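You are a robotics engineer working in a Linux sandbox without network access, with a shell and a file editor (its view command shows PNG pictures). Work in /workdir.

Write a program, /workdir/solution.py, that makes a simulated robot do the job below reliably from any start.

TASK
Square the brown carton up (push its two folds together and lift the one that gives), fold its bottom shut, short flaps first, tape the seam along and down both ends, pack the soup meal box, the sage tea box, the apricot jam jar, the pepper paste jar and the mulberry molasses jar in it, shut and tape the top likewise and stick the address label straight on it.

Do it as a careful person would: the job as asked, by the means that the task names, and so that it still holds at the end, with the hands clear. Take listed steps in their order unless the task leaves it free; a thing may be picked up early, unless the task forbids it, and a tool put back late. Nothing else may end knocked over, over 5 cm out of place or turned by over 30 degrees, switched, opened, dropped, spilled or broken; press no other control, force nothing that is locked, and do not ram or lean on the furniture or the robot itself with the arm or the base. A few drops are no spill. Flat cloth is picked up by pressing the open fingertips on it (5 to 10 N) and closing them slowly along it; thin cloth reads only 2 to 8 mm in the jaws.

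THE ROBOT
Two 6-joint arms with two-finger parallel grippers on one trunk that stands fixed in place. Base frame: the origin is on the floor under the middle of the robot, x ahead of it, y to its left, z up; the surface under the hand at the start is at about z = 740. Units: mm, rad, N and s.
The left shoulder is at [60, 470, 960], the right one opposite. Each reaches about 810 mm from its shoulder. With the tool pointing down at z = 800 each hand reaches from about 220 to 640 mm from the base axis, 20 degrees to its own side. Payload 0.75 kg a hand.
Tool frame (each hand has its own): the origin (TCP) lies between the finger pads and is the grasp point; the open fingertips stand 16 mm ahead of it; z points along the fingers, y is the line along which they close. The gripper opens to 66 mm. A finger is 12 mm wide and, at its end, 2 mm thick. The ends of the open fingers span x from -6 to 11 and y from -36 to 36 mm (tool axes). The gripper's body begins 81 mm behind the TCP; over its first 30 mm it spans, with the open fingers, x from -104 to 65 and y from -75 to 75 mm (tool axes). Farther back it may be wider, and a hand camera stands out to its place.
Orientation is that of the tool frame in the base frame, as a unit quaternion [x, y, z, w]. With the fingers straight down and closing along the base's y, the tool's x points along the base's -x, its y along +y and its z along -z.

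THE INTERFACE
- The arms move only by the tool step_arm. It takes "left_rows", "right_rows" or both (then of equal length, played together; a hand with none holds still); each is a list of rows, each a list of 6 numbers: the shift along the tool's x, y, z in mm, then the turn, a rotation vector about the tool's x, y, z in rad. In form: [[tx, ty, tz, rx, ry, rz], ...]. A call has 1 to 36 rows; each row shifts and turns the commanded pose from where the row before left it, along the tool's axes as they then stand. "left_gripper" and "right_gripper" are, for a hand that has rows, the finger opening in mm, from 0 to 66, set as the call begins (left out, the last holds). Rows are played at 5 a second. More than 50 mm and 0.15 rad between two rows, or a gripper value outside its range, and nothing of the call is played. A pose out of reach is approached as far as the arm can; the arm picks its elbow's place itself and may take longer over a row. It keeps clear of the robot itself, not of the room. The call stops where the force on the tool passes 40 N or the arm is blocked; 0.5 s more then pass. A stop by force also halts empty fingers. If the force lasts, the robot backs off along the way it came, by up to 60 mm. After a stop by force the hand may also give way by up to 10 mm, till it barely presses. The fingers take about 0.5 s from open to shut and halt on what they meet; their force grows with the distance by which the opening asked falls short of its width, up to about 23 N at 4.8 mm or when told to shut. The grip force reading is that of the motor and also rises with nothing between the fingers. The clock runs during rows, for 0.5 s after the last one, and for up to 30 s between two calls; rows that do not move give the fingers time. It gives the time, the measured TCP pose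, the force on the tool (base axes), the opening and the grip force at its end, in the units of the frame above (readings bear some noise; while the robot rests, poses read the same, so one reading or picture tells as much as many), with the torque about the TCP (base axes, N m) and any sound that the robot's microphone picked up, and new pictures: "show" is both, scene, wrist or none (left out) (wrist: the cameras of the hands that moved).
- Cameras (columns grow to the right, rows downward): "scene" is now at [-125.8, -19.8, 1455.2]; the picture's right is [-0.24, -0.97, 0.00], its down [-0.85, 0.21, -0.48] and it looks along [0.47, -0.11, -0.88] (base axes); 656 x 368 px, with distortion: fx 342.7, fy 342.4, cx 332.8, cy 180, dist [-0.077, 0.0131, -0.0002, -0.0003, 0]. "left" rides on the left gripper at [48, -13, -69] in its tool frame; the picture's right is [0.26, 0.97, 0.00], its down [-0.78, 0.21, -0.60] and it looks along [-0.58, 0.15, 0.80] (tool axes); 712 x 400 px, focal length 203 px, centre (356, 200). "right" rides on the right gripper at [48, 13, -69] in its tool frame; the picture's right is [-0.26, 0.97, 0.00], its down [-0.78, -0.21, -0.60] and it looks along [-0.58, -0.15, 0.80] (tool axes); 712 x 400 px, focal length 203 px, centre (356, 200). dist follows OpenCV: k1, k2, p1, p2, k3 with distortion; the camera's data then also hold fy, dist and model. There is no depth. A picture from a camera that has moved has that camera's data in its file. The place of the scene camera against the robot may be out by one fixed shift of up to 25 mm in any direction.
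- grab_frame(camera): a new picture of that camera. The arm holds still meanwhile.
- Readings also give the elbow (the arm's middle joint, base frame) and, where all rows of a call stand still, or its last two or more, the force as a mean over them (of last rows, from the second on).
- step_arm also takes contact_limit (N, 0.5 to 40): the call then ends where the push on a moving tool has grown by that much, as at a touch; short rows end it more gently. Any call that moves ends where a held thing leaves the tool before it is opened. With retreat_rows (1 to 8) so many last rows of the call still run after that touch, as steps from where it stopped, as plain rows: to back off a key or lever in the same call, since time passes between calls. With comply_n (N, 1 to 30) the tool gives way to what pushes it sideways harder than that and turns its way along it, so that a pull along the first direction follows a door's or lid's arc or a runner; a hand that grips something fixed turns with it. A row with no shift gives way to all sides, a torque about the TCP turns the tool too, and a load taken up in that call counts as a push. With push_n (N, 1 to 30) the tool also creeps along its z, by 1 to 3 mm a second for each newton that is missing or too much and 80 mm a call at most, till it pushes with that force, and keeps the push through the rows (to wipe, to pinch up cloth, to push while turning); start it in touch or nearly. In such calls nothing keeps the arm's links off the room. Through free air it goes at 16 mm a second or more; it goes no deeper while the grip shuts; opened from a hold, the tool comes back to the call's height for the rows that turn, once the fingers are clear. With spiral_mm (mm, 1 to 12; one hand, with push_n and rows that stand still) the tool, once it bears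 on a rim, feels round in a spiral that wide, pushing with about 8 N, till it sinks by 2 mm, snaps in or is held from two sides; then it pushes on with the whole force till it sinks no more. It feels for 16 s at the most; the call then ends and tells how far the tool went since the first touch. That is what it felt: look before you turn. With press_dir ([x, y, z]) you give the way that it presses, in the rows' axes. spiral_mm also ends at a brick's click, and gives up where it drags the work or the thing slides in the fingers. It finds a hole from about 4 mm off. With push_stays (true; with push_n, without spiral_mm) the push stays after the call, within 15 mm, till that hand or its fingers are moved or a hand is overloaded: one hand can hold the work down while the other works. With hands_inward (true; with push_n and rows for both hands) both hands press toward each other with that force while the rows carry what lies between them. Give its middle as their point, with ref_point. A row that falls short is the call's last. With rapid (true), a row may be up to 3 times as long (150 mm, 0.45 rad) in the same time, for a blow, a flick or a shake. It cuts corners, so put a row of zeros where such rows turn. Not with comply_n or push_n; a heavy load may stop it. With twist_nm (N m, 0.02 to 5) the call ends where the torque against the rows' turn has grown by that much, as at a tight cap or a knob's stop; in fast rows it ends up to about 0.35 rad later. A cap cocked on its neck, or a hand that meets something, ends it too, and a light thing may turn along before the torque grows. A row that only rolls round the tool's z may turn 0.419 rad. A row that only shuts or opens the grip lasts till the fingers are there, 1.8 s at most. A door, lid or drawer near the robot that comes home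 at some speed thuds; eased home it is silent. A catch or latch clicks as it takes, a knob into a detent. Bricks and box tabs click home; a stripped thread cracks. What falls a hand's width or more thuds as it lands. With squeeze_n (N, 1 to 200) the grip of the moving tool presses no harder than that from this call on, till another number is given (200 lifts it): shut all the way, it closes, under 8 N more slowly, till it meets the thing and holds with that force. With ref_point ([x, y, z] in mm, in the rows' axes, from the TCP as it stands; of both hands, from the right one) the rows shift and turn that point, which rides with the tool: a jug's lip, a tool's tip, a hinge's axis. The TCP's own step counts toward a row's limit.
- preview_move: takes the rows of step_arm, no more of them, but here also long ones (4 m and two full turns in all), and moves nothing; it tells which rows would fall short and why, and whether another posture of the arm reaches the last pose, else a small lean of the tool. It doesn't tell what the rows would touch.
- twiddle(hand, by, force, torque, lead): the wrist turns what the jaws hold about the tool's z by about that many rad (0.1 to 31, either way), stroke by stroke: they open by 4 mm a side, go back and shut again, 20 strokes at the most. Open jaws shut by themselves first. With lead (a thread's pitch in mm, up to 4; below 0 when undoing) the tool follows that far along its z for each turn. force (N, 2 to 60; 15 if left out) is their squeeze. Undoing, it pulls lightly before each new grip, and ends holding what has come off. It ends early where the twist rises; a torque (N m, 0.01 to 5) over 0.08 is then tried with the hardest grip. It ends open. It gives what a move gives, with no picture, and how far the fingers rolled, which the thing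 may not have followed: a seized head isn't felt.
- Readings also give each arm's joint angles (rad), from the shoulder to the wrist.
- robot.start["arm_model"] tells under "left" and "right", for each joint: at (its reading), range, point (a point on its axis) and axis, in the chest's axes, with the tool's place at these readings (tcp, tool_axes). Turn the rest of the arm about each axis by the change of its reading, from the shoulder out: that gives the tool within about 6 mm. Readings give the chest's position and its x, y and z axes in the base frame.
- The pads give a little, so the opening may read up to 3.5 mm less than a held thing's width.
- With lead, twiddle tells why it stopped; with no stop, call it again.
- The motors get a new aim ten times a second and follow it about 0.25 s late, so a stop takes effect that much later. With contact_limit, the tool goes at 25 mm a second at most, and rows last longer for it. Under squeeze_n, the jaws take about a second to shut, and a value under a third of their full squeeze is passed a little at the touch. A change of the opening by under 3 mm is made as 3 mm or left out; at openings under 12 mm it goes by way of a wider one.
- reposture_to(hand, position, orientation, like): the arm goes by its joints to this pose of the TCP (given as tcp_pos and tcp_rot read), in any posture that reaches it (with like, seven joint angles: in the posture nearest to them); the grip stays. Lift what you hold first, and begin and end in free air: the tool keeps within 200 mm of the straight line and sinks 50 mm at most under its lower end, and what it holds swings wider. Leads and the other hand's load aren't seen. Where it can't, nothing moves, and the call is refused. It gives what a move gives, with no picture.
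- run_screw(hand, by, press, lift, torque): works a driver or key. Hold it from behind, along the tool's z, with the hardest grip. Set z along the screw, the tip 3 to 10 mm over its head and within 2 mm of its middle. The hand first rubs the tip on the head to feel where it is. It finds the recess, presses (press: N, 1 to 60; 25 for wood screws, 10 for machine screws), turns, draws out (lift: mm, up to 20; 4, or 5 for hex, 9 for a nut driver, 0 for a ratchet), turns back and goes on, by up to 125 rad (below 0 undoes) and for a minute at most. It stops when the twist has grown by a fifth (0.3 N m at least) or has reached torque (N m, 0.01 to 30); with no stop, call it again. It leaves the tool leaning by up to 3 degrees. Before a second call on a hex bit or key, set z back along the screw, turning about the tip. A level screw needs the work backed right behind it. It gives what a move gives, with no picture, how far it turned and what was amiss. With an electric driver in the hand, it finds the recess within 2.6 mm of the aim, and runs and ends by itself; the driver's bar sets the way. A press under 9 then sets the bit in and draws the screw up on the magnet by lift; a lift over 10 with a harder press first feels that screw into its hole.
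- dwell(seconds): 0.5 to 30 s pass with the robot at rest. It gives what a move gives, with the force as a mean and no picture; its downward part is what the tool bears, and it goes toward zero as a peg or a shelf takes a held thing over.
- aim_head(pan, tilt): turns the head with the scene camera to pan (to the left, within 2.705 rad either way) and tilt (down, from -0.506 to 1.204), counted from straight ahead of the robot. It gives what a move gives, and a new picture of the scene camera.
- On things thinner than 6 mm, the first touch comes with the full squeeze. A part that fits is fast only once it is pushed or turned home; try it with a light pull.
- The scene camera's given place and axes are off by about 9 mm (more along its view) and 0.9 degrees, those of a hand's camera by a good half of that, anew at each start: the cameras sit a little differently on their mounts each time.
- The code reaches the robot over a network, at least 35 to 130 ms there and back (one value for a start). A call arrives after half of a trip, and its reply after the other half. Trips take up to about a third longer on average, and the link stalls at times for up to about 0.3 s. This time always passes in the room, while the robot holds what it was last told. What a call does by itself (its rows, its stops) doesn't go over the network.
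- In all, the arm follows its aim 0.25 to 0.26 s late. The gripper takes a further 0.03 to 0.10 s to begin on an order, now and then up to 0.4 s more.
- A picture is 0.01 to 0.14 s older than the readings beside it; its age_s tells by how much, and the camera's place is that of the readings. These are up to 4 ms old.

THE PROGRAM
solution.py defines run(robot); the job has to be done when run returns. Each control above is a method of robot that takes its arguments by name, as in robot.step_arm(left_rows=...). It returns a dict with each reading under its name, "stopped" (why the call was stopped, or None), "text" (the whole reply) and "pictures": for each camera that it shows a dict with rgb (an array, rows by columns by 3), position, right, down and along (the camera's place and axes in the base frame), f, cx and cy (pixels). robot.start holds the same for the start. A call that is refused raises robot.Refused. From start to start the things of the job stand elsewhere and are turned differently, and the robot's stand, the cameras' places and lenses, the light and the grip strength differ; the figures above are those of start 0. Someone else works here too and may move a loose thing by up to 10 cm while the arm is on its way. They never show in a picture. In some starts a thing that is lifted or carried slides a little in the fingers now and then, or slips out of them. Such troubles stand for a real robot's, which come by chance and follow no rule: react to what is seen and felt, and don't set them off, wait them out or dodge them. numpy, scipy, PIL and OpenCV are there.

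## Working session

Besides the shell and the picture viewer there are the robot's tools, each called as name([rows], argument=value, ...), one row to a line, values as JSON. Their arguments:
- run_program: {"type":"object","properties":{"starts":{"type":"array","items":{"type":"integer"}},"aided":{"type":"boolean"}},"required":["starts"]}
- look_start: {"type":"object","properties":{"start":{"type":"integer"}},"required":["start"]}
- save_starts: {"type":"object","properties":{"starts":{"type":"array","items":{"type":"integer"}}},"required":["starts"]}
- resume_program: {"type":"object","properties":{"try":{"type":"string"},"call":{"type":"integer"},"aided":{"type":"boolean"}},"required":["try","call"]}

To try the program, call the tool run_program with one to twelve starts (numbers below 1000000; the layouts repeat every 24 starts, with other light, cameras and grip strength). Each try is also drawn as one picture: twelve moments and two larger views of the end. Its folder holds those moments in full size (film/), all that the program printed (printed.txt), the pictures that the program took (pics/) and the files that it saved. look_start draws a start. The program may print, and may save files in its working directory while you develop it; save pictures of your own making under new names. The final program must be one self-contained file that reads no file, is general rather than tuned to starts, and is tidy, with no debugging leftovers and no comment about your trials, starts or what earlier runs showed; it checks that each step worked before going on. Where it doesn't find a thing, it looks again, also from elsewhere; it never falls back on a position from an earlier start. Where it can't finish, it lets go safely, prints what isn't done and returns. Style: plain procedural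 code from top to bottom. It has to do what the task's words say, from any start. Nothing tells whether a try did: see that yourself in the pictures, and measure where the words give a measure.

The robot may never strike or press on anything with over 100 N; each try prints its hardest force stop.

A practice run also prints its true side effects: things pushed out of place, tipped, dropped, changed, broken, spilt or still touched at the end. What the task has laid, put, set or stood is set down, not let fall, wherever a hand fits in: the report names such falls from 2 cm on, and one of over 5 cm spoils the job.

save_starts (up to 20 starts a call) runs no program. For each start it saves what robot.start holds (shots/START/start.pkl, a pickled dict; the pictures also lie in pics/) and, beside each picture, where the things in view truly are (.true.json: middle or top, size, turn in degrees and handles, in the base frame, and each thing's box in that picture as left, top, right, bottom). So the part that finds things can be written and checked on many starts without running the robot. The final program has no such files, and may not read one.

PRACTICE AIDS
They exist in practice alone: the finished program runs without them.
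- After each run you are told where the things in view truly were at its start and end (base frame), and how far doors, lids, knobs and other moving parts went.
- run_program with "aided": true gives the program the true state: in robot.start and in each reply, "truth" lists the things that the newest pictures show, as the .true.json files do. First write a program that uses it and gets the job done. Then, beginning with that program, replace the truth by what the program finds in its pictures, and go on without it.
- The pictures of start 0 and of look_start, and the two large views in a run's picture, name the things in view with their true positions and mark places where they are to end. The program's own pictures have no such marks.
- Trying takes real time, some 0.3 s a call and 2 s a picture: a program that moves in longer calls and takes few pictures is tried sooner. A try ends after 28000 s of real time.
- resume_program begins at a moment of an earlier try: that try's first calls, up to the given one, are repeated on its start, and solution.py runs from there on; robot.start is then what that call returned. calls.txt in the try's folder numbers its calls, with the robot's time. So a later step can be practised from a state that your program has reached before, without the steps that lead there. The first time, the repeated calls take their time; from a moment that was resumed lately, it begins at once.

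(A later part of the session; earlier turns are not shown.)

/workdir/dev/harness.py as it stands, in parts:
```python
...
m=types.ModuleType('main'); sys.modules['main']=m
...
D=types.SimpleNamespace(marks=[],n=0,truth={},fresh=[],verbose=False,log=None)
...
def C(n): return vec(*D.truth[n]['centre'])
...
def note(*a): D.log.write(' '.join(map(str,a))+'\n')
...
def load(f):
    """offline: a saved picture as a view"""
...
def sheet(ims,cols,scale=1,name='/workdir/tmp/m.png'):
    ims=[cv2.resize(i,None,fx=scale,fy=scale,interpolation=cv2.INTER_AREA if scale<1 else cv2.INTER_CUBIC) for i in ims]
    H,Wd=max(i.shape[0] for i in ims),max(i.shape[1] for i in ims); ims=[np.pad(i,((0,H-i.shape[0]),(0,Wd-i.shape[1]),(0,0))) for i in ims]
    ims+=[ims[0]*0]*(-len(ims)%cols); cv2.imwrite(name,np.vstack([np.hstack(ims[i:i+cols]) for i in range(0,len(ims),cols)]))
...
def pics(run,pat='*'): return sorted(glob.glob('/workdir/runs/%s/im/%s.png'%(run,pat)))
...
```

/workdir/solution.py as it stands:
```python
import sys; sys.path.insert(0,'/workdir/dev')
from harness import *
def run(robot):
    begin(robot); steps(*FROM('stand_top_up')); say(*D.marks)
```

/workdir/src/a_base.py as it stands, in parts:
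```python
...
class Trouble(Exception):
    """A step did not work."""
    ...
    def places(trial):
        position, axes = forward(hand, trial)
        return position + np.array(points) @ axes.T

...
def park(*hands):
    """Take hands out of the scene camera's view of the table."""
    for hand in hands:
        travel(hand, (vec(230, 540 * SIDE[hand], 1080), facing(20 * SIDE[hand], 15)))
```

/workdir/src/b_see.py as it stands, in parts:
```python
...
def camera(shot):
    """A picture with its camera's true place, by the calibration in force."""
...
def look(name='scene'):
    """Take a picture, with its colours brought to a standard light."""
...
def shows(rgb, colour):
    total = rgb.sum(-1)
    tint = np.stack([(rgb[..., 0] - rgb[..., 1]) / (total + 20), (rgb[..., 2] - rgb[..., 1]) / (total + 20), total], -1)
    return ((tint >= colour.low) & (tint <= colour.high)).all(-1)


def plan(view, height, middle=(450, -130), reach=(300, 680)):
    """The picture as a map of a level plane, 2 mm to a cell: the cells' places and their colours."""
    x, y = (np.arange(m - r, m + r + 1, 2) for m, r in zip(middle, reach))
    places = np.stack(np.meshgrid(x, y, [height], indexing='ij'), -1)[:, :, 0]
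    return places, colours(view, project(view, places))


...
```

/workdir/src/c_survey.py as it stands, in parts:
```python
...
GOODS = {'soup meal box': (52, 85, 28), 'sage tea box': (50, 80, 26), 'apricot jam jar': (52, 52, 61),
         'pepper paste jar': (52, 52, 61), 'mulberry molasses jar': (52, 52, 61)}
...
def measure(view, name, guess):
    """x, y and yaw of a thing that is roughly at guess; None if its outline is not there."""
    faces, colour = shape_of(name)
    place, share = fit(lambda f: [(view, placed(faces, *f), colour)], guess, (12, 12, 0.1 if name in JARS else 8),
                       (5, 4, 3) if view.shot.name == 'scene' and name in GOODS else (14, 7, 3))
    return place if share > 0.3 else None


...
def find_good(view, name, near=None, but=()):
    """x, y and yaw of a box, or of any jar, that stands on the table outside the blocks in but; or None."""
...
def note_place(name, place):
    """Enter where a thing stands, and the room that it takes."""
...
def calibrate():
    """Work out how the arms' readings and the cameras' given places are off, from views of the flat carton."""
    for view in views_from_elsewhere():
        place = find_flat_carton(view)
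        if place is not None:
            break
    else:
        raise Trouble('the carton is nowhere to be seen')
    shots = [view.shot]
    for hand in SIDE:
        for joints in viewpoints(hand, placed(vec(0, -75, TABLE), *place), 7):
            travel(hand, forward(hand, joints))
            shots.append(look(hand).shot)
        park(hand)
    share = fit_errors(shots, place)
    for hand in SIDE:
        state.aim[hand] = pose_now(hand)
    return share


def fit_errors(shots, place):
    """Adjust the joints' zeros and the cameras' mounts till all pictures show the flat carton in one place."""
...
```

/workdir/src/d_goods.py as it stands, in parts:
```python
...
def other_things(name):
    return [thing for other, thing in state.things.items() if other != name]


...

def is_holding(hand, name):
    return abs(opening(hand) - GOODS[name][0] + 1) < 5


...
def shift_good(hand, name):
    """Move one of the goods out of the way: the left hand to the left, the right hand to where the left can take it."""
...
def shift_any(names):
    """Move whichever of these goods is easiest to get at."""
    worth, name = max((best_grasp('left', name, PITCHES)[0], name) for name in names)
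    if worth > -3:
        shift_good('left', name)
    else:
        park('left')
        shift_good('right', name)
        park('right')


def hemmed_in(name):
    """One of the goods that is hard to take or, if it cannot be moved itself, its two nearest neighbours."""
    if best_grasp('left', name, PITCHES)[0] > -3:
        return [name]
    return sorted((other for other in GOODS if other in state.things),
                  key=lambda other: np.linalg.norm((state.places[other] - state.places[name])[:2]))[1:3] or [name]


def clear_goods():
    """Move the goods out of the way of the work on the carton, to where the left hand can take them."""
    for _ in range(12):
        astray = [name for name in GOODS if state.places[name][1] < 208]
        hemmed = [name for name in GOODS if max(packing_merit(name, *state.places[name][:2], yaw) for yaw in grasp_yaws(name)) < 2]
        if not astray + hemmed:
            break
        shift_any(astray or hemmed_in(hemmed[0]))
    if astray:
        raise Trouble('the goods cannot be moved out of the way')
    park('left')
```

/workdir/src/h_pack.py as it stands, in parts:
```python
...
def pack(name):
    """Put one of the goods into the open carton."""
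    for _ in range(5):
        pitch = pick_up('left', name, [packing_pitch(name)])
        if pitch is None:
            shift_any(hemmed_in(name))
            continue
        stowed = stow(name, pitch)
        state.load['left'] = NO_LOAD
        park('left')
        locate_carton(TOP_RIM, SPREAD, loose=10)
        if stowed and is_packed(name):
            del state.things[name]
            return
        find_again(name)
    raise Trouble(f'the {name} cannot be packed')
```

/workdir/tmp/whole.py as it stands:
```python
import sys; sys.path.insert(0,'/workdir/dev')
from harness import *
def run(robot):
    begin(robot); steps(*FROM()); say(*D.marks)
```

View /workdir/tmp/m.png

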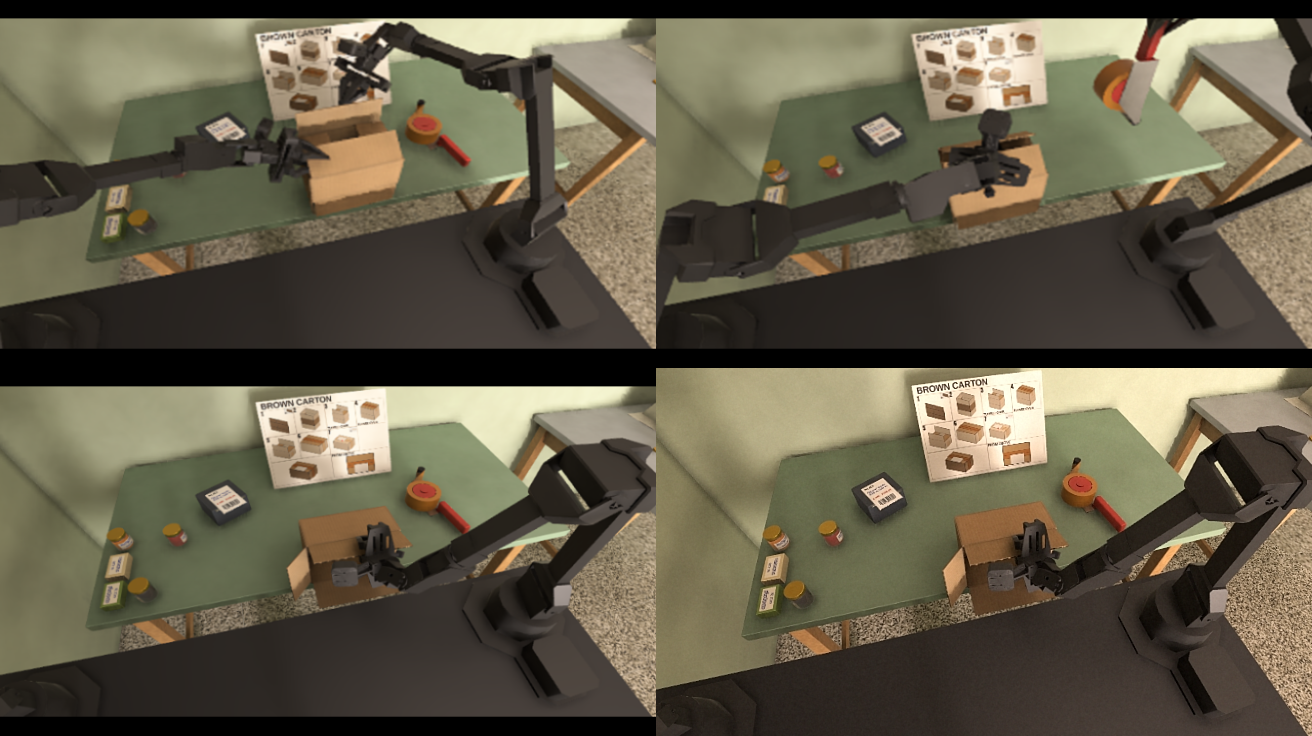

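```bash
cd /workdir && cat src/b_see.py | sed -n 1,220p
```

```text
# ---------------------------------------------------------------- cameras

TABLE_COLOUR = vec(120, 145, 110)
EDGE_LOSS = 0.5  # pixels by which a thing's colour ends inside its shaded edge


def camera(shot):
    """A picture with its camera's true place, by the calibration in force."""
    if shot.name == 'scene':
        errors = state.errors['scene']
        position, axes, zoom = shot.position + errors[:3], matrix_of(errors[3:6]) @ shot.axes, 1 + errors[6]
    else:
        errors = state.errors[shot.name]
        read, true = forward(shot.name, shot.joints), forward(shot.name, shot.joints + errors[:6])
        position = true[0] + true[1] @ (read[1].T @ (shot.position - read[0]) + errors[6:9])
        axes, zoom = true[1] @ matrix_of(errors[9:]) @ read[1].T @ shot.axes, 1
    return SimpleNamespace(shot=shot, position=position, axes=axes, focal=shot.focal * zoom)


def look(name='scene'):
    """Take a picture, with its colours brought to a standard light."""
    if name != 'scene':
        call('dwell', seconds=0.5)
    data = call('grab_frame', camera=name)['pictures'][name]
    view = camera(SimpleNamespace(
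        name=name, rgb=cv2.GaussianBlur(np.float32(data['rgb']), (0, 0), 0.7),
        joints=None if name == 'scene' else joint_readings(name),
        position=vec(*data['position']), axes=np.column_stack([data['right'], data['down'], data['along']]),
        focal=vec(data['f'], data.get('fy', data['f'])), centre=vec(data['cx'], data['cy']),
        lens=data.get('dist', (0, 0))[:2]))
    if name not in state.gains:
        state.gains[name] = np.float32(TABLE_COLOUR / table_colour(view))
    view.shot.rgb *= state.gains[name]
    return view


def table_colour(view):
    spots = np.stack(np.meshgrid(range(300, 620, 8), range(-650, 330, 8), [TABLE]), -1)[:, :, 0]
    rgb = colours(view, project(view, spots)).reshape(-1, 3)
    rgb = rgb[rgb[:, 1] > 0.55 * np.percentile(rgb[:, 1], 90)]
    green = rgb[:, 1] / (rgb[:, 0] + 1)
    return np.median(rgb[green > np.percentile(green, 90) - 0.1], axis=0)


def bulge(view, flat):
    square = np.minimum((flat ** 2).sum(-1, keepdims=True), 3)
    return 1 + square * (view.shot.lens[0] + square * view.shot.lens[1])


def project(view, points):
    local = (points - view.position) @ view.axes
    flat = local[..., :2] / np.maximum(local[..., 2:], 5)
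    return flat * bulge(view, flat) * view.focal + view.shot.centre


def on_level(view, pixels, height):
    """Where the rays through these pixels meet a level plane."""
    flat = seen = (pixels - view.shot.centre) / view.focal
    for _ in range(8):
        flat = seen / bulge(view, flat)
    rays = flat @ view.axes[:, :2].T + view.axes[:, 2]
    return view.position + rays * (height - view.position[2]) / np.minimum(rays[..., 2:], -1e-3)


def colours(view, pixels):
    """The colours at a two-dimensional array of pixels; black outside the picture."""
    return cv2.remap(view.shot.rgb, np.float32(pixels - 0.5), None, cv2.INTER_LINEAR)


def looking(hand, eye, target, up):
    """The pose that has a hand's camera at eye and shows the target beyond the fingertips."""
    s = SIDE[hand]
    along = unit(vec(-0.38, 0.10 * s, 0.92))
    right = unit(np.cross(vec(-0.78, 0.21 * s, -0.60), along))
    ahead = unit(target - eye)
    across = unit(np.cross(up, ahead))
    axes = np.column_stack([across, np.cross(ahead, across), ahead]) @ np.vstack([right, np.cross(along, right), along])
    return eye - axes @ vec(48, -13 * s, -69), axes


# ---------------------------------------------------------------- finding things

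def paint(red=(-1, 1), blue=(-1, 1), bright=(0, 9999), contrast=(1, 1, 1)):
    """A class of colours, and the blend of channels in which it stands out from the table."""
    return SimpleNamespace(low=vec(red[0], blue[0], bright[0]), high=vec(red[1], blue[1], bright[1]),
                           contrast=vec(*contrast))


CARD = paint((0.015, 0.10), (-0.175, -0.06), (130, 700), (1, -0.83, 0))
GOLD = paint((0, 0.10), (-0.4, -0.18), contrast=(1, 0, -1.1))
RED = paint((0.21, 1), contrast=(1, -0.83, 0))
TAPE = paint((0.09, 0.2), (-0.4, -0.12), contrast=(1, -0.83, 0))
CREAM = paint((-0.03, 0.025), (-0.125, -0.055), (280, 9999), (1, -0.83, 0))
SAGE = paint((-0.12, -0.02), (-0.4, -0.125), contrast=(0, 0.76, -1))
WHITE = paint((-0.045, 0.02), (-0.075, 0.05), (470, 9999))
PAPER = paint((-0.05, 0.03), (-0.06, 0.05), (430, 9999))
BLACK = paint((-0.05, 0.04), (-0.05, 0.08), (0, 330))
GREEN = paint((-0.1, -0.045), (-0.125, -0.05), (200, 700))


def shows(rgb, colour):
    total = rgb.sum(-1)
    tint = np.stack([(rgb[..., 0] - rgb[..., 1]) / (total + 20), (rgb[..., 2] - rgb[..., 1]) / (total + 20), total], -1)
    return ((tint >= colour.low) & (tint <= colour.high)).all(-1)


def plan(view, height, middle=(450, -130), reach=(300, 680)):
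    """The picture as a map of a level plane, 2 mm to a cell: the cells' places and their colours."""
    x, y = (np.arange(m - r, m + r + 1, 2) for m, r in zip(middle, reach))
    places = np.stack(np.meshgrid(x, y, [height], indexing='ij'), -1)[:, :, 0]
    return places, colours(view, project(view, places))


def best_place(places, worth, size, yaws):
    """Where an oblong covers the most worth and has the least around it: (x, y, yaw) and the score."""
    radius = int(np.hypot(*size) / 4) + 6
    cells = 2.0 * np.stack(np.mgrid[-radius:radius + 1, -radius:radius + 1], -1)
    best = None, -np.inf
    for yaw in yaws:
        outside = (np.abs(cells @ rot_z(yaw)[:2, :2]) - vec(*size) / 2).max(-1)
        core, rim = outside < 0, (outside > 2) & (outside < 10)
        kernel = np.float32(core / core.sum() - 0.5 * rim / rim.sum())
        score = cv2.filter2D(np.float32(worth), -1, kernel, borderType=cv2.BORDER_CONSTANT)
        cell = np.unravel_index(score.argmax(), score.shape)
        if score[cell] > best[1]:
            best = vec(*places[cell][:2], yaw), score[cell]
    return best


def oblong(x, y, z):
    """A level face from the spans of x and y."""
    return np.array([(x[0], y[0], z), (x[1], y[0], z), (x[1], y[1], z), (x[0], y[1], z)], float)


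def prism(base, height):
    """The faces of an upright solid over a convex ring of points."""
    up, ring = vec(0, 0, height), np.vstack([base, base[:1]])
    sides = [(a, b, b + up, a + up) for a, b in itertools.pairwise(ring)]
    return np.array(sides + [ring[[0, k, k + 1, k + 2]] + up for k in range(1, len(base) - 1, 2)])


def circle(radius, z):
    return np.array([(radius * cos(a), radius * sin(a), z) for a in range(0, 360, 20)])


def placed(faces, x, y, yaw=0):
    return faces @ rot_z(yaw).T + vec(x, y, 0)


def silhouette(view, faces, scale=1):
    cover = np.zeros(scale * np.array(view.shot.rgb.shape[:2]), np.uint8)
    for face in project(view, faces):
        cv2.fillConvexPoly(cover, np.int32(np.clip(scale * face, -20000, 20000)), 1)
    return cover


def outline(view, faces):
    """Points on the outline that these faces have in a picture, as blends of their corners."""
    corners, cover = faces.reshape(-1, 3), silhouette(view, faces, 4)
    blends, ways = [], []
    for a in range(len(corners)):
        b = a + 1 if a % 4 < 3 else a - 3
        count = max(1, int(np.linalg.norm(corners[b] - corners[a]) / 8))
        for part in (np.arange(count) + 0.5) / count:
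            blends.append(np.bincount([a, b], [1 - part, part], len(corners)))
            ways.append(corners[b] - corners[a])
    blends = np.array(blends)
    points = blends @ corners
    pixels = project(view, points)
    normals = unit(project(view, points + 0.01 * np.array(ways)) - pixels + 1e-9)[:, ::-1] * vec(1, -1)
    sides = np.float32(4 * (pixels[:, None] + 0.6 * np.stack([normals, -normals], 1)))
    covered = np.int8(cv2.remap(cover, sides, None, cv2.INTER_NEAREST))
    outward = covered[:, 1] - covered[:, 0]
    keep = (outward != 0) & ((points - view.position) @ view.axes[:, 2] > 30)
    return blends[keep], pixels[keep], (normals * outward[:, None])[keep]


def find_edges(view, faces, colour, reach):
    """Look across an outline for where the thing's colour ends; what the robot hides is left out."""
    blends, pixels, outward = outline(view, faces)
    if not len(pixels):
        return SimpleNamespace(blends=blends, pixels=pixels, outward=outward, in_sight=0)
    steps = np.arange(-reach - 3, reach + 4)
    grid = pixels[:, None] + outward[:, None] * steps[:, None]
    rgb = np.mean([colours(view, grid + k * outward[:, None, ::-1] * vec(1, -1)) for k in (-1, 0, 1)], 0)
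    level, inside, hidden = rgb @ colour.contrast, shows(rgb, colour), shows(rgb, BLACK) & (colour is not PAPER)
    drop = level[:, 2:-4] - level[:, 4:-2]
    within, beyond = inside[:, :-6] | inside[:, 1:-5], ~(inside | hidden)[:, 6:]
    score = drop * within * beyond * (1 - 0.3 * np.abs(steps[3:-3]) / reach)
    rows, best = np.arange(len(pixels)), np.clip(score.argmax(1), 1, 2 * reach - 1)
    before, peak, after = (drop[rows, best + k] for k in (-1, 0, 1))
    offset = best - reach + np.clip(0.5 * (before - after) / np.minimum(before - 2 * peak + after, -1e-3), -1, 1)
    found = score[rows, best] > 4
    return SimpleNamespace(blends=blends[found], pixels=(pixels + outward * (offset[:, None] + EDGE_LOSS))[found],
                           outward=outward[found], in_sight=(found | ~hidden.any(1)).sum())


def fit(model, guess, spread, reaches):
    """Adjust a model's figures till its outlines lie on the pictures' edges.

    model(figures) gives a list of (view, faces, colour); spread tells how far each figure may be from
    its guess. The result is the figures and the share of the outlines in sight that lies on an edge.
    """
    figures, spread = vec(*guess), vec(*spread)
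    for reach in reaches:
        edges = [find_edges(*part, reach) for part in model(figures)]

        def misses(trial):
            return np.concatenate([((project(view, edge.blends @ faces.reshape(-1, 3)) - edge.pixels) * edge.outward).sum(1)
                                   for (view, faces, _), edge in zip(model(trial), edges)])

        for _ in range(2):
            miss = misses(figures)
            slopes = np.array([misses(figures + 1e-3 * step) - miss for step in np.diag(spread)]) * 1e3
            weighted = slopes / (1 + (4 * miss / reach) ** 2) / max(1, 0.2 * reach) ** 2
            figures = figures - spread * np.linalg.solve(weighted @ slopes.T + np.eye(len(spread)),
                                                         weighted @ miss + (figures - guess) / spread)
    return figures, (np.abs(misses(figures)) < 0.6 * reach).sum() / max(12, sum(edge.in_sight for edge in edges))
```

```bash
cd /workdir && python3 - <<'E'
p='src/d_goods.py'; s=open(p).read()
s=s.replace('''def is_holding(hand, name):''','''def review_goods():
    """With the hands parked, note where any of the goods has got to that is no longer where it was."""
    view = look()
    for name in [name for name in GOODS if name in state.things]:
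        was = state.places[name]
        place = measure(view, name, was)
        if place is None or np.linalg.norm(place[:2] - was[:2]) > 15:
            place = find_good(view, name, was, other_things(name))
            if place is not None:
                note('      review', name, was.round(), place.round())
                note_place(name, place)


def is_holding(hand, name):''')
open(p,'w').write(s)
E
cat > tmp/r1.py <<'E'
import sys,glob; sys.path.insert(0,'/workdir/dev')
from harness import *
D.log=open('/dev/null','w')
n=0
for r in sorted(glob.glob('/workdir/runs/14[12]_*')):
    L=open(r+'/log.txt').read().split('\n'); stage=''
    for l in L:
        if l.startswith('== '): stage=l.split()[1][:-1]
        if l.startswith('#') and 'views_from_elsewhere.look' in l and stage in('clear_goods','spread_flaps','pack','turn_over'):
            f=r+'/im/%03ds.png'%int(l.split()[0][1:])
            v=load(f); m.look=lambda *a:v
            state.table_front=200
            state.places={k:vec(*t.middle[:2],t.yaw) for k,t in state.things.items() if k in GOODS}
            for k in list(state.places):
                if k in D.truth and C(k)[1]<150: del state.things[k],state.places[k]
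            old=dict(state.places); m.review_goods(); m.look=look
            for k in old:
                n+=1
                e0,e1=(np.linalg.norm(p[:2]-C(k)[:2]) for p in (old[k],state.places[k]))
                if e0>10 or e1>10 or old[k] is not state.places[k]: print(f[-25:],k,C(k),'%.0f %.0f'%(e0,e1),old[k] is state.places[k])
print(n)
E
python3 tmp/r1.py
```

```text
ns/141_start7/im/131s.png mulberry molasses jar [572. 340. 770.] 9 9 False
ns/141_start7/im/141s.png mulberry molasses jar [572. 340. 770.] 9 9 False
ns/141_start7/im/157s.png mulberry molasses jar [572. 340. 770.] 9 9 False
ns/141_start7/im/173s.png mulberry molasses jar [572. 340. 770.] 9 9 False
ns/141_start7/im/195s.png mulberry molasses jar [572. 340. 770.] 9 9 False
ns/141_start7/im/375s.png mulberry molasses jar [572. 340. 770.] 9 9 False
ns/141_start7/im/393s.png mulberry molasses jar [572. 340. 770.] 9 9 False
ns/141_start7/im/413s.png mulberry molasses jar [572. 340. 770.] 9 9 False
ns/141_start7/im/431s.png mulberry molasses jar [572. 340. 770.] 9 9 False
ns/141_start7/im/448s.png mulberry molasses jar [495. 328. 770.] 82 8 False
s/142_start11/im/106s.png mulberry molasses jar [582. 451. 770.] 2 18 False
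s/142_start11/im/106s.png sage tea box [480. 452. 753.] 0 16 False
s/142_start11/im/106s.png soup meal box [378. 453. 754.] 2 14 False
s/142_start11/im/124s.png mulberry molasses jar [582. 451. 770.] 2 18 False
s/142_start11/im/124s.png sage tea box [480. 452. 753.] 0 15 False
s/142_start11/im/124s.png soup meal box [378. 453. 754.] 2 14 False
s/142_start11/im/146s.png mulberry molasses jar [582. 451. 770.] 2 18 False
s/142_start11/im/146s.png sage tea box [480. 452. 753.] 0 16 False
s/142_start11/im/146s.png soup meal box [378. 453. 754.] 2 14 False
s/142_start11/im/331s.png mulberry molasses jar [582. 451. 770.] 2 18 False
s/142_start11/im/331s.png sage tea box [480. 452. 753.] 0 16 False
s/142_start11/im/351s.png mulberry molasses jar [582. 451. 770.] 2 18 False
s/142_start11/im/371s.png mulberry molasses jar [582. 451. 770.] 2 18 False
s/142_start11/im/391s.png mulberry molasses jar [582. 451. 770.] 2 18 False
s/142_start26/im/102s.png pepper paste jar [564. 270. 770.] 14 14 True
s/142_start26/im/102s.png mulberry molasses jar [376. 343. 770.] 63 13 False
s/142_start26/im/118s.png pepper paste jar [564. 270. 770.] 14 14 True
s/142_start26/im/118s.png mulberry molasses jar [376. 343. 770.] 63 13 False
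s/142_start26/im/133s.png pepper paste jar [564. 270. 770.] 14 14 True
s/142_start26/im/133s.png mulberry molasses jar [376. 343. 770.] 63 13 False
s/142_start26/im/157s.png pepper paste jar [564. 270. 770.] 14 14 True
s/142_start26/im/157s.png mulberry molasses jar [376. 343. 770.] 63 13 False
261
```

```bash
cd /workdir && python3 - <<'E'
p='src/d_goods.py'; s=open(p).read()
old=s[s.index('def review_goods'):s.index('def is_holding')]
s=s.replace(old,'''def review_goods():
    """With the hands parked, note where any of the goods has got to that is no longer where it was."""
    def moved(place):
        return place is None or np.linalg.norm(place[:2] - state.places[name][:2]) > 25

    view = look()
    for name in GOODS:
        if name in state.things and moved(measure(view, name, state.places[name])):
            place = find_good(view, name, state.places[name], other_things(name))
            if place is not None and moved(place):
                note('      review', name, state.places[name].round(), place.round())
                note_place(name, place)


''')
s=s.replace('''        shift_good('left', name)
    else:
        park('left')
        shift_good('right', name)
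        park('right')
''','''        shift_good('left', name)
        park('left')
    else:
        shift_good('right', name)
        park('right')
    review_goods()
''')
s=s.replace('''        raise Trouble('the goods cannot be moved out of the way')
    park('left')
''','''        raise Trouble('the goods cannot be moved out of the way')
''')
open(p,'w').write(s)
p='src/h_pack.py'; s=open(p).read()
s=s.replace('''            del state.things[name]
            return
''','''            del state.things[name]
            return review_goods()
''')
s=s.replace('''        if pitch is None:
            shift_any(hemmed_in(name))''','''        if pitch is None:
            park('left')
            shift_any(hemmed_in(name))''')
open(p,'w').write(s)
p='src/c_survey.py'; s=open(p).read()
s=s.replace("    share = fit_errors(shots, place)\n","    share = fit_errors(shots, place)\n    note('calibration', share)\n")
open(p,'w').write(s)
E
python3 tmp/r1.py; cp tmp/whole.py solution.py
```

```text
ns/141_start7/im/448s.png mulberry molasses jar [495. 328. 770.] 82 8 False
s/142_start26/im/102s.png pepper paste jar [564. 270. 770.] 14 14 True
s/142_start26/im/102s.png mulberry molasses jar [376. 343. 770.] 63 13 False
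s/142_start26/im/118s.png pepper paste jar [564. 270. 770.] 14 14 True
s/142_start26/im/118s.png mulberry molasses jar [376. 343. 770.] 63 13 False
s/142_start26/im/133s.png pepper paste jar [564. 270. 770.] 14 14 True
s/142_start26/im/133s.png mulberry molasses jar [376. 343. 770.] 63 13 False
s/142_start26/im/157s.png pepper paste jar [564. 270. 770.] 14 14 True
s/142_start26/im/157s.png mulberry molasses jar [376. 343. 770.] 63 13 False
261
```

run_program(starts=[26,27,28,29], aided=true)

```text
start 26: the program ran to its end; ended at 638 s after 299 calls; force stops 0; side effects: pc carton front bottom is still touched; pc gun is still touched; picture: runs/145_start26/film.png
truly, at the start (base frame, mm): brown carton middle [462.0, -178.0, 742.0], turned -61.0 degrees; soup meal box middle [467.0, 75.0, 754.0], turned 82.0 degrees; brown carton inside top [423.0, -200.0, 818.0], turned -61.0 degrees; sage tea box middle [364.0, 56.0, 753.0], turned 161.0 degrees; apricot jam jar middle [447.0, 167.0, 770.0], turned -81.0 degrees; pepper paste jar middle [564.0, 270.0, 770.0], turned 8.0 degrees; mulberry molasses jar middle [408.0, 289.0, 770.0], turned -156.0 degrees; address label middle [646.0, 110.0, 815.0], turned -62.0 degrees; label feeder middle [669.0, 122.0, 777.0], turned -62.0 degrees; brown carton left bottom flap middle [371.0, -189.0, 748.0], turned to 0.0 degrees (shut 90.0, open 0.0); brown carton left wall middle [445.0, -147.0, 748.0], turned to 2.0 degrees (shut 90.0, open 0.0); brown carton front bottom flap middle [385.0, -221.0, 742.0], turned to 0.0 degrees (shut 90.0, open 0.0); brown carton left top flap middle [519.0, -106.0, 748.0], turned to 0.0 degrees (shut 90.0, open 0.0); brown carton front top flap middle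 [540.0, -135.0, 742.0], turned to 0.0 degrees (shut 90.0, open 0.0); brown carton back bottom flap middle [458.0, -352.0, 751.0], turned to 0.0 degrees (shut 90.0, open 0.0)
truly, at the end (base frame, mm): brown carton middle [289.0, -242.0, 838.0], turned -90.0 degrees; soup meal box middle [484.0, 429.0, 754.0], turned 90.0 degrees; brown carton inside top [356.0, -239.0, 897.0], turned -90.0 degrees; sage tea box middle [387.0, 430.0, 753.0], turned -89.0 degrees; apricot jam jar middle [587.0, 429.0, 770.0], turned -36.0 degrees; pepper paste jar middle [564.0, 270.0, 770.0], turned 8.0 degrees; mulberry molasses jar middle [408.0, 289.0, 770.0], turned -156.0 degrees; address label middle [646.0, 110.0, 815.0], turned -62.0 degrees; brown carton front bottom flap middle [317.0, -240.0, 895.0], turned to 90.3 degrees (shut 90.0, open 0.0); brown carton left bottom flap middle [354.0, -168.0, 896.0], turned to 90.0 degrees (shut 90.0, open 0.0); brown carton left wall middle [365.0, -131.0, 849.0], turned to 88.3 degrees (shut 90.0, open 0.0); red tape gun middle [360.0, -396.0, 1058.0], turned 99.0 degrees; brown carton back bottom flap middle [403.0, -242.0, 945.0], turned to 34.0 degrees (shut 90.0, open 0.0); brown carton right bottom flap middle [356.0, -315.0, 902.0], turned to 90.0 degrees (shut 90.0, open 0.0); brown carton back wall middle [440.0, -245.0, 869.0], turned to 91.7 degrees (shut 90.0, open 0.0); brown carton front top flap middle [304.0, -245.0, 751.0], turned to -4.1 degrees (shut 90.0, open 0.0)
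truly, parts that move: brown carton left bottom flap turns from 90 (shut) to 0 (open) degrees: 0 at the start, 0 to 109.8 on the way, 90 at the end; brown carton left wall turns from 90 (shut) to 0 (open) degrees: 2 at the start, 2 to 135.1 on the way, 88.3 at the end; brown carton front bottom flap turns from 90 (shut) to 0 (open) degrees: 0 at the start, 0 to 90.4 on the way, 90.3 at the end; brown carton left top flap turns from 90 (shut) to 0 (open) degrees: 0 at the start, -30.2 to 1.2 on the way, -28.8 at the end; brown carton front top flap turns from 90 (shut) to 0 (open) degrees: 0 at the start, -4.1 to 3.7 on the way, -4.1 at the end; brown carton back bottom flap turns from 90 (shut) to 0 (open) degrees: 0 at the start, -16.2 to 90.3 on the way, 34 at the end; brown carton back top flap turns from 90 (shut) to 0 (open) degrees: 0 at the start, 0 to 3 on the way, 1.1 at the end; brown carton back wall turns from 90 (shut) to 0 (open) degrees: 178 at the start, 45 to 178 on the way, 91.7 at the end
#167 fold_short_flaps.both l[ 335 -111  935] F[-1  1  0] w28 r[ 341 -275  934] F[-1  0  1] w26 STOP stopped in row 4 (right hand): the held thing left the tool; the comma
FAILED tape Trouble("a place is out of the left arm's reach") [('tape', 205), ('tape_seam', 144), ('hold_pose', 92), ('flap_aim', 15), ('pressing', 199)]
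get_ready 3 calibrate 49 survey 50 clear_goods 102 square_up 143 stand_bottom_up 155 fold_shut 193 failed 298

start 27: the program ran to its end; ended at 1243 s after 628 calls; force stops 0; side effects: none; picture: runs/145_start27/film.png
truly, at the start (base frame, mm): soup meal box middle [485.0, 230.0, 754.0], turned 58.0 degrees; brown carton inside top [436.0, -172.0, 818.0], turned -121.0 degrees; sage tea box middle [405.0, 124.0, 753.0], turned -106.0 degrees; apricot jam jar middle [323.0, -24.0, 770.0], turned -71.0 degrees; pepper paste jar middle [474.0, 19.0, 770.0], turned 57.0 degrees; mulberry molasses jar middle [321.0, 260.0, 770.0], turned -96.0 degrees; address label middle [595.0, 72.0, 815.0], turned -61.0 degrees; brown carton back bottom flap middle [321.0, -279.0, 751.0], turned to 0.0 degrees (shut 90.0, open 0.0); brown carton front bottom flap middle [398.0, -150.0, 742.0], turned to 0.0 degrees (shut 90.0, open 0.0); brown carton left bottom flap middle [419.0, -122.0, 748.0], turned to 0.0 degrees (shut 90.0, open 0.0); brown carton back wall middle [398.0, -324.0, 751.0], turned to 178.0 degrees (shut 90.0, open 0.0); brown carton left wall middle [492.0, -165.0, 748.0], turned to 2.0 degrees (shut 90.0, open 0.0); brown carton back top flap middle [474.0, -369.0, 751.0], turned to 0.0 degrees (shut 90.0, open 0.0); brown carton front top flap middle [551.0, -240.0, 742.0], turned to 0.0 degrees (shut 90.0, open 0.0); brown carton left top flap middle [565.0, -208.0, 748.0], turned to 0.0 degrees (shut 90.0, open 0.0); label feeder middle [617.0, 85.0, 777.0], turned -61.0 degrees
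truly, at the end (base frame, mm): brown carton middle [431.0, -141.0, 792.0], turned -90.0 degrees; address label middle [383.0, -134.0, 845.0], turned 179.0 degrees; red tape gun middle [479.0, -554.0, 769.0], turned 9.0 degrees; brown carton right top flap middle [354.0, -215.0, 839.0], turned to 90.0 degrees (shut 90.0, open 0.0); brown carton right wall middle [354.0, -253.0, 792.0], turned to 89.9 degrees (shut 90.0, open 0.0)
truly, parts that move: brown carton back bottom flap turns from 90 (shut) to 0 (open) degrees: 0 at the start, -17.3 to 90.3 on the way, 90 at the end; brown carton front bottom flap turns from 90 (shut) to 0 (open) degrees: 0 at the start, 0 to 90.3 on the way, 90 at the end; brown carton left bottom flap turns from 90 (shut) to 0 (open) degrees: 0 at the start, 0 to 100.5 on the way, 89.7 at the end; brown carton back wall turns from 90 (shut) to 0 (open) degrees: 178 at the start, 45 to 178 on the way, 90.1 at the end; brown carton left wall turns from 90 (shut) to 0 (open) degrees: 2 at the start, 2 to 135.1 on the way, 89.9 at the end; brown carton back top flap turns from 90 (shut) to 0 (open) degrees: 0 at the start, -92.8 to 90.3 on the way, 90.3 at the end; brown carton front top flap turns from 90 (shut) to 0 (open) degrees: 0 at the start, -99.1 to 90.3 on the way, 90.3 at the end; brown carton left top flap turns from 90 (shut) to 0 (open) degrees: 0 at the start, -103 to 101.4 on the way, 90 at the end
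#199 fold_short_flaps.both l[ 307 -116  933] F[0 2 2] w25 r[ 310 -283  937] F[-2 -3  2] w23 STOP stopped in row 4 (left hand): the held thing left the tool; the comman
get_ready 3 calibrate 49 survey 50 clear_goods 100 square_up 175 stand_bottom_up 187 fold_shut 225 tape 287 turn_over 305 stand_top_up 317 spread_flaps 339 pack 359 pack 390 pack 409 pack 428 pack 448 push_carton 455 fold_shut 503 tape 564 stick_label 624

start 28: the program ran to its end; ended at 1187 s after 580 calls; force stops 0; side effects: none; picture: runs/145_start28/film.png
truly, at the start (base frame, mm): soup meal box middle [406.0, 44.0, 754.0], turned -85.0 degrees; brown carton inside top [305.0, -193.0, 818.0], turned -62.0 degrees; sage tea box middle [533.0, 246.0, 753.0], turned -175.0 degrees; apricot jam jar middle [290.0, 29.0, 770.0], turned -85.0 degrees; pepper paste jar middle [372.0, 189.0, 770.0], turned -111.0 degrees; mulberry molasses jar middle [348.0, 314.0, 770.0], turned -172.0 degrees; address label middle [520.0, 62.0, 815.0], turned -112.0 degrees; brown carton left wall middle [328.0, -140.0, 748.0], turned to 2.0 degrees (shut 90.0, open 0.0); brown carton left top flap middle [403.0, -100.0, 748.0], turned to 0.0 degrees (shut 90.0, open 0.0); brown carton left bottom flap middle [253.0, -181.0, 748.0], turned to 0.0 degrees (shut 90.0, open 0.0); brown carton front top flap middle [423.0, -129.0, 742.0], turned to 0.0 degrees (shut 90.0, open 0.0); brown carton front bottom flap middle [266.0, -213.0, 742.0], turned to 0.0 degrees (shut 90.0, open 0.0); brown carton back wall middle [415.0, -304.0, 751.0], turned to 178.0 degrees (shut 90.0, open 0.0); label feeder middle [544.0, 53.0, 777.0], turned -112.0 degrees; brown carton back top flap middle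 [493.0, -262.0, 751.0], turned to 0.0 degrees (shut 90.0, open 0.0); brown carton back bottom flap middle [337.0, -346.0, 751.0], turned to 0.0 degrees (shut 90.0, open 0.0)
truly, at the end (base frame, mm): brown carton middle [428.0, -179.0, 792.0], turned -90.0 degrees; address label middle [382.0, -177.0, 845.0], turned -178.0 degrees; red tape gun middle [420.0, -501.0, 769.0], turned 9.0 degrees; brown carton right top flap middle [351.0, -254.0, 839.0], turned to 90.0 degrees (shut 90.0, open 0.0); brown carton right wall middle [352.0, -292.0, 792.0], turned to 89.4 degrees (shut 90.0, open 0.0); brown carton back top flap middle [312.0, -181.0, 843.0], turned to 90.3 degrees (shut 90.0, open 0.0)
truly, parts that move: brown carton left wall turns from 90 (shut) to 0 (open) degrees: 2 at the start, 2 to 135.1 on the way, 89.4 at the end; brown carton left top flap turns from 90 (shut) to 0 (open) degrees: 0 at the start, -104.9 to 109.1 on the way, 90 at the end; brown carton left bottom flap turns from 90 (shut) to 0 (open) degrees: 0 at the start, 0 to 109.7 on the way, 89.7 at the end; brown carton front top flap turns from 90 (shut) to 0 (open) degrees: 0 at the start, -96.2 to 90.3 on the way, 90.3 at the end; brown carton front bottom flap turns from 90 (shut) to 0 (open) degrees: 0 at the start, -0.5 to 90.3 on the way, 90 at the end; brown carton back wall turns from 90 (shut) to 0 (open) degrees: 178 at the start, 45 to 178 on the way, 90.6 at the end; brown carton back top flap turns from 90 (shut) to 0 (open) degrees: 0 at the start, -95.8 to 90.3 on the way, 90.3 at the end; brown carton back bottom flap turns from 90 (shut) to 0 (open) degrees: 0 at the start, -16.5 to 90.3 on the way, 90 at the end
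#169 fold_short_flaps.both l[ 306 -112  936] F[0 3 1] w26 r[ 311 -276  938] F[-1 -3  1] w24 STOP stopped in row 4 (right hand): the held thing left the tool; the comma
#440 fold_short_flaps.both l[ 315 -101  862] F[-1  2  1] w26 r[ 317 -267  861] F[ 0 -1  1] w25 STOP stopped in row 4 (left hand): the held thing left the tool; the comman
get_ready 3 calibrate 48 survey 49 clear_goods 103 square_up 145 stand_bottom_up 157 fold_shut 195 tape 257 turn_over 275 stand_top_up 287 spread_flaps 309 pack 328 pack 350 pack 369 pack 390 pack 410 push_carton 417 fold_shut 466 tape 527 stick_label 578

start 29: the program ran to its end; ended at 1302 s after 635 calls; force stops 0; side effects: none; picture: runs/145_start29/film.png
truly, at the start (base frame, mm): soup meal box middle [491.0, 46.0, 754.0], turned 113.0 degrees; brown carton inside top [472.0, -200.0, 818.0], turned -84.0 degrees; sage tea box middle [484.0, 156.0, 753.0], turned 14.0 degrees; apricot jam jar middle [357.0, -8.0, 770.0], turned -111.0 degrees; pepper paste jar middle [350.0, 102.0, 770.0], turned -80.0 degrees; mulberry molasses jar middle [326.0, 181.0, 770.0], turned 20.0 degrees; address label middle [595.0, 32.0, 815.0], turned -95.0 degrees; brown carton left bottom flap middle [429.0, -169.0, 748.0], turned to 0.0 degrees (shut 90.0, open 0.0); brown carton front bottom flap middle [428.0, -205.0, 742.0], turned to 0.0 degrees (shut 90.0, open 0.0); brown carton left wall middle [513.0, -161.0, 748.0], turned to 2.0 degrees (shut 90.0, open 0.0); brown carton back bottom flap middle [443.0, -354.0, 751.0], turned to 0.0 degrees (shut 90.0, open 0.0); brown carton back wall middle [532.0, -345.0, 751.0], turned to 178.0 degrees (shut 90.0, open 0.0); brown carton left top flap middle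 [598.0, -152.0, 748.0], turned to 0.0 degrees (shut 90.0, open 0.0); brown carton front top flap middle [605.0, -187.0, 742.0], turned to 0.0 degrees (shut 90.0, open 0.0)
truly, at the end (base frame, mm): brown carton middle [432.0, -178.0, 792.0], turned -90.0 degrees; address label middle [383.0, -174.0, 845.0], turned 180.0 degrees; brown carton right top flap middle [355.0, -253.0, 839.0], turned to 90.0 degrees (shut 90.0, open 0.0); brown carton right wall middle [355.0, -291.0, 792.0], turned to 89.7 degrees (shut 90.0, open 0.0); red tape gun middle [477.0, -555.0, 769.0], turned 9.0 degrees; brown carton back top flap middle [316.0, -180.0, 843.0], turned to 90.3 degrees (shut 90.0, open 0.0)
truly, parts that move: brown carton left bottom flap turns from 90 (shut) to 0 (open) degrees: 0 at the start, 0 to 106.7 on the way, 89.7 at the end; brown carton front bottom flap turns from 90 (shut) to 0 (open) degrees: 0 at the start, -0.6 to 90.3 on the way, 90 at the end; brown carton left wall turns from 90 (shut) to 0 (open) degrees: 2 at the start, 2 to 135.1 on the way, 89.7 at the end; brown carton back bottom flap turns from 90 (shut) to 0 (open) degrees: 0 at the start, -16 to 90.3 on the way, 90 at the end; brown carton back wall turns from 90 (shut) to 0 (open) degrees: 178 at the start, 45 to 178 on the way, 90.3 at the end; brown carton left top flap turns from 90 (shut) to 0 (open) degrees: 0 at the start, -103.2 to 107.5 on the way, 90 at the end; brown carton front top flap turns from 90 (shut) to 0 (open) degrees: 0 at the start, -102.7 to 90.3 on the way, 90.3 at the end; brown carton back top flap turns from 90 (shut) to 0 (open) degrees: 0 at the start, -95.4 to 90.3 on the way, 90.3 at the end
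#493 fold_short_flaps.both l[309 -97 861] F[0 2 2] w26 r[ 307 -262  861] F[-1 -1  4] w26 STOP stopped in row 3 (right hand): the held thing left the tool; the comma
get_ready 3 calibrate 48 survey 49 clear_goods 143 square_up 202 stand_bottom_up 214 fold_shut 251 tape 312 turn_over 330 stand_top_up 342 spread_flaps 364 pack 385 pack 405 pack 424 pack 443 pack 463 push_carton 470 fold_shut 519 tape 580 stick_label 631
```

```bash
cd /workdir && grep -h calibration runs/145_*/log.txt; grep -v '^      lag' runs/145_start26/log.txt | sed -n '/== fold_shut/,$p' | cut -c1-170 | grep -E 'views_from|taped|  gun|lead_gun|heard|==|carton' | sed 's/tape_seam.//; s/views_from_elsewhere.//' | head -90
```

```text
calibration 0.8617343844754397
calibration 0.8920262028461712
calibration 0.8150755850072479
calibration 0.9220636663007684
== fold_shut: call 193
      gun [-6.1  5.9 18.   1.   0.   0. ] 0.45
#207 look C[307, -183, 862] y-90 t88 bB52 bW92 fB52 rB88 rW87
      carton [ 378. -190.    0.] skew -3 [55. 88. 53. 86.] cerr ?
#212 look C[307, -186, 862] y-90 t88 bB51 bW91 fB90 lB90 lW89 rB90
      carton [ 378. -190.    1.] skew -1 [90. 90. 52. 90.] cerr [-4.2 -3.3  0.6]
#213 lead_gun l[ 308 -152  933] F[-1  3 24] w40 r[ 368  -98 1146] F[-6 -7 -9] w22
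#214 line_up.lead_gun l[ 308 -152  933] F[-1  2 24] w40 r[ 370  -61 1111] F[ -6  -9 -10] w22
      gun [-4.5  4.7 17.2  0.6  3.1 -5.3] 0.64
#217 lead_gun l[ 306 -155  932] F[-3  8 20] w40 r[ 370  -85 1149] F[ 7 10  3] w22
#218 line_up.lead_gun l[ 304 -155  933] F[-2  8 21] w40 r[ 374  -60 1104] F[ 1  0 -3] w22
      gun [ -0.    4.9  18.5   0.9   2.5 -16.8] 0.56
#221 lead_gun l[ 306 -154  933] F[-2  6 20] w40 r[ 368  -85 1152] F[7 9 2] w22
#222 line_up.lead_gun l[ 306 -154  933] F[-1  5 19] w40 r[ 377  -59 1112] F[ -5 -10 -10] w22
      gun [ -0.4   5.5  19.6   0.8   1.9 -17.9] 0.56
#225 lead_gun l[ 306 -155  933] F[-2  9 19] w40 r[ 379  -84 1151] F[ 8 11  3] w22
#226 line_up.lead_gun l[ 306 -156  933] F[-2  8 19] w40 r[ 400 -133 1219] F[ -8  -6 -13] w22
      gun [ -1.2   4.8  17.    0.2   1.1 -18.2] 0.67
#229 lead_gun l[ 305 -157  934] F[-2  4 20] w40 r[ 377 -166 1157] F[7 6 2] w22
#230 lead_gun l[ 305 -157  934] F[ 0  1 21] w40 r[ 371 -159 1155] F[-4 -2 -4] w22
#231 lead_gun l[ 302 -156  925] F[  2 -12  18] w39 r[ 370 -367 1137] F[4 2 6] w23
#232 lead_gun l[ 302 -156  925] F[ 0 -8 18] w39 r[ 371 -436 1120] F[0 2 4] w23
#234 lead_gun l[ 364 -153  930] F[-4  4 22] w40 r[ 372 -437 1120] F[ 1 -1  3] w23
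#235 lead_gun l[ 364 -153  930] F[-2  2 21] w40 r[ 371 -506 1094] F[-5  4 -7] w22
#236 line_up.lead_gun l[ 364 -153  930] F[-2  2 20] w40 r[ 380 -507 1073] F[-1 -2  5] w22
      gun [-2.1  7.2 21.2  3.7 12.  -7.1] 0.46
#239 lead_gun l[ 351 -162  930] F[-1  4 17] w40 r[ 384 -478 1041] F[-1 -4  6] w22
#240 lead_gun l[ 357 -158  929] F[ 0 -7 22] w40 r[ 388 -493 1042] F[-5  4  6] w27
#241 line_up.lead_gun l[ 357 -158  930] F[-1 -6 23] w40 r[ 387 -507 1071] F[ 0  1 -6] w23
      gun [ 0.7  9.7 29.2  5.5 11.6 -6.5] 0.56
#244 lead_gun l[ 350 -163  929] F[-1  0 15] w40 r[ 378 -481 1042] F[ 0 -2  5] w22
#245 lead_gun l[ 355 -157  928] F[-2 -3 20] w40 r[ 392 -505 1043] F[-4  4  5] w26
#246 line_up.lead_gun l[ 354 -158  928] F[-1 -2 21] w40 r[ 388 -508 1073] F[ 0  1 -4] w23
      gun [ 2.8 11.  41.1  3.  13.5 -5.2] 0.30
#249 lead_gun l[ 352 -161  927] F[-2  3 17] w40 r[ 391 -484 1042] F[ 0 -2  5] w22
#250 lead_gun l[ 353 -160  928] F[ 0 -6 19] w40 r[ 391 -510 1040] F[ 1  1 -2] w24
#251 lead_gun l[ 353 -161  928] F[-3  8 16] w40 r[ 388 -459 1061] F[ 3 -4 -4] w22
#252 lead_gun l[ 353 -161  928] F[-3  8 16] w40 r[ 386 -443 1073] F[ 0 -1 -8] w22
#253 lead_gun l[ 353 -161  928] F[-1  8 15] w40 r[ 385 -427 1082] F[ 0 -1 -8] w22
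#254 lead_gun l[ 353 -161  928] F[-3  7 16] w40 r[ 385 -412 1091] F[-1 -2 -8] w22
#255 lead_gun l[ 353 -161  927] F[-3  7 15] w40 r[ 384 -395 1100] F[ 0 -2 -8] w22
#256 lead_gun l[ 353 -161  927] F[-2  6 16] w40 r[ 384 -379 1106] F[ 1 -2 -9] w22
#257 lead_gun l[ 353 -160  927] F[  1 -12  20] w40 r[ 388 -463 1229] F[ -4   2 -10] w22
#266 look C[305, -213, 860] y-90 t88 bB46 bW91 fB52 rB87 rT15 rW89
      carton [ 377. -217.    0.] skew -1 [90. 90. 86. 90.] cerr ?
#267 is_taped.look C[305, -213, 860] y-90 t88 bB46 bW91 fB52 rB87 rT15 rW89
      taped .............................................
      gun [ 4.6 -1.6 28.1 -0.3  0.   0. ] 0.45
#281 look C[305, -213, 860] y-90 t88 bB46 bW91 fB52 lB87 rB87
      carton [ 377. -217.   -0.] skew -1 [54. 88. 51. 88.] cerr ?
#286 look C[300, -232, 853] y-90 t85 bB46 bW90 fB90 fT-2 lB90 lW89 rB90
      carton [ 370. -234.    0.] skew -1 [90. 90. 51. 90.] cerr [-2.6 -1.6  0.2]
#287 lead_gun l[ 304 -178  925] F[-2  3 20] w40 r[ 374 -140 1144] F[-4 -6 -9] w22
#288 line_up.lead_gun l[ 304 -179  926] F[-2  2 21] w40 r[ 374 -103 1108] F[-4 -7 -9] w22
      gun [ 6.2 -2.1 27.7 -0.3 -1.4 -6. ] 0.53
#291 lead_gun l[ 300 -182  923] F[ 0  5 17] w40 r[ 372 -128 1147] F[6 8 2] w22 heard: rip, rip
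#292 line_up.lead_gun l[ 300 -183  923] F[-2  4 15] w40 r[ 396 -177 1219] F[-1 -1 -7] w22
#293 measure_gun.look heard: snap
      gun [ 7.7 -0.1 26.2  0.2 -5.5 -9.9] 0.72
#295 lead_gun l[ 297 -184  922] F[-2  1 16] w40 r[ 372 -210 1155] F[7 3 0] w22
#296 lead_gun l[ 291 -185  915] F[-3 -2 14] w40 r[ 369 -207 1151] F[-3 -3 -4] w22
#297 lead_gun l[ 287 -184  912] F[-2 -8 14] w39 r[ 365 -409 1137] F[0 2 7] w22
#298 lead_gun l[ 286 -185  912] F[-2 -8 16] w39 r[ 365 -478 1120] F[-3  4 -2] w22
== failed: call 298
```

```bash
cd /workdir && cat > tmp/t3.py <<'E'
import sys,glob; sys.path.insert(0,'/workdir/dev')
from harness import *
D.log=open('/dev/null','w')
for r in sys.argv[1:]:
    s=pickle.load(open(sorted(glob.glob('/workdir/runs/%s/st/*.pkl'%r))[2],'rb'))['state']
    print(r,'front',s['table_front'],'scene err',s['errors']['scene'].round(3))
    ims=[]
    for f in pics(r)[:17]:
        v=load(f); state.errors=s['errors']; v=camera(v.shot)
        places,rgb=plan(v,TABLE,(300,-200),(130,350))
        g=shows(rgb,GREEN); out=[]
        for y0 in range(0,350,50):
            a=g[:,y0:y0+50].mean(1); k=np.argmax(a>0.5)
            out.append('%4d'%places[k,0,0] if a.max()>0.5 and k>0 and rgb[max(k-6,0),y0:y0+50].min()>0 else '   -')
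        print(f[-8:],''.join(out))
        ims.append(np.uint8(np.clip(rgb[::-1,::-1,::-1],0,255)))
sheet(ims,4)
E
python3 tmp/t3.py 145_start26; grep -E 'stand_up.look|stand_bottom_up' runs/145_start26/log.txt | cut -c1-150
```

```text
145_start26 front 288 scene err [ 2.  -0.9  4.6 -0.   0.  -0.   0. ]
003s.png  294 292 292 290 290 288 288
004s.png  292 292 292 290 290 288 288
007l.png  310 310 310   - 308 306   -
010l.png  418 308 306 308 304   - 308
013l.png    - 306 306 306 306   -   -
016l.png  308 308 308 308   -   -   -
019l.png    -   - 298 300 300 300 394
022l.png    -   -   - 298 298 300 394
025l.png  310 310 310   - 308 306   -
029r.png  308 308 308 308   - 380   -
032r.png    -   - 304   - 308 308 300
035r.png  306 306 306 306   - 352   -
039r.png  354 368 304 302   -   -   -
042r.png    - 298 298   -   -   -   -
045r.png    - 308 304   - 308 308 300
048r.png  342 374 308 308   -   -   -
050s.png  292 292 292 290 290 288 288
#146 stand_bottom_up.stand_up r[ 290 -192  897] F[-2 -5  3] w66
#147 stand_bottom_up.stand_up r[ 293 -191  912] F[ 1  0 -5] w3
#148 stand_up.look C[369, -176, 744] y-88 t3 bB-16 bW88 lW91
#149 stand_bottom_up.stand_up r[ 461 -206 1001] F[-8 -4 -4] w2
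#150 stand_up.look C[307, -186, 916] y-90 t89 bB-6 bW91 lW89 rW89
#151 stand_bottom_up.stand_up r[ 459 -205  954] F[8 4 0] w2
#152 stand_up.look C[308, -186, 869] y-91 t89 bB-2 bW91 lW89 rW89
#154 stand_bottom_up.stand_up r[ 462 -220 1039] F[ 0  1 -4] w66
== stand_bottom_up: call 155
get_ready 3 calibrate 49 survey 50 clear_goods 102 square_up 143 stand_bottom_up 155 fold_shut 193 failed 298
```

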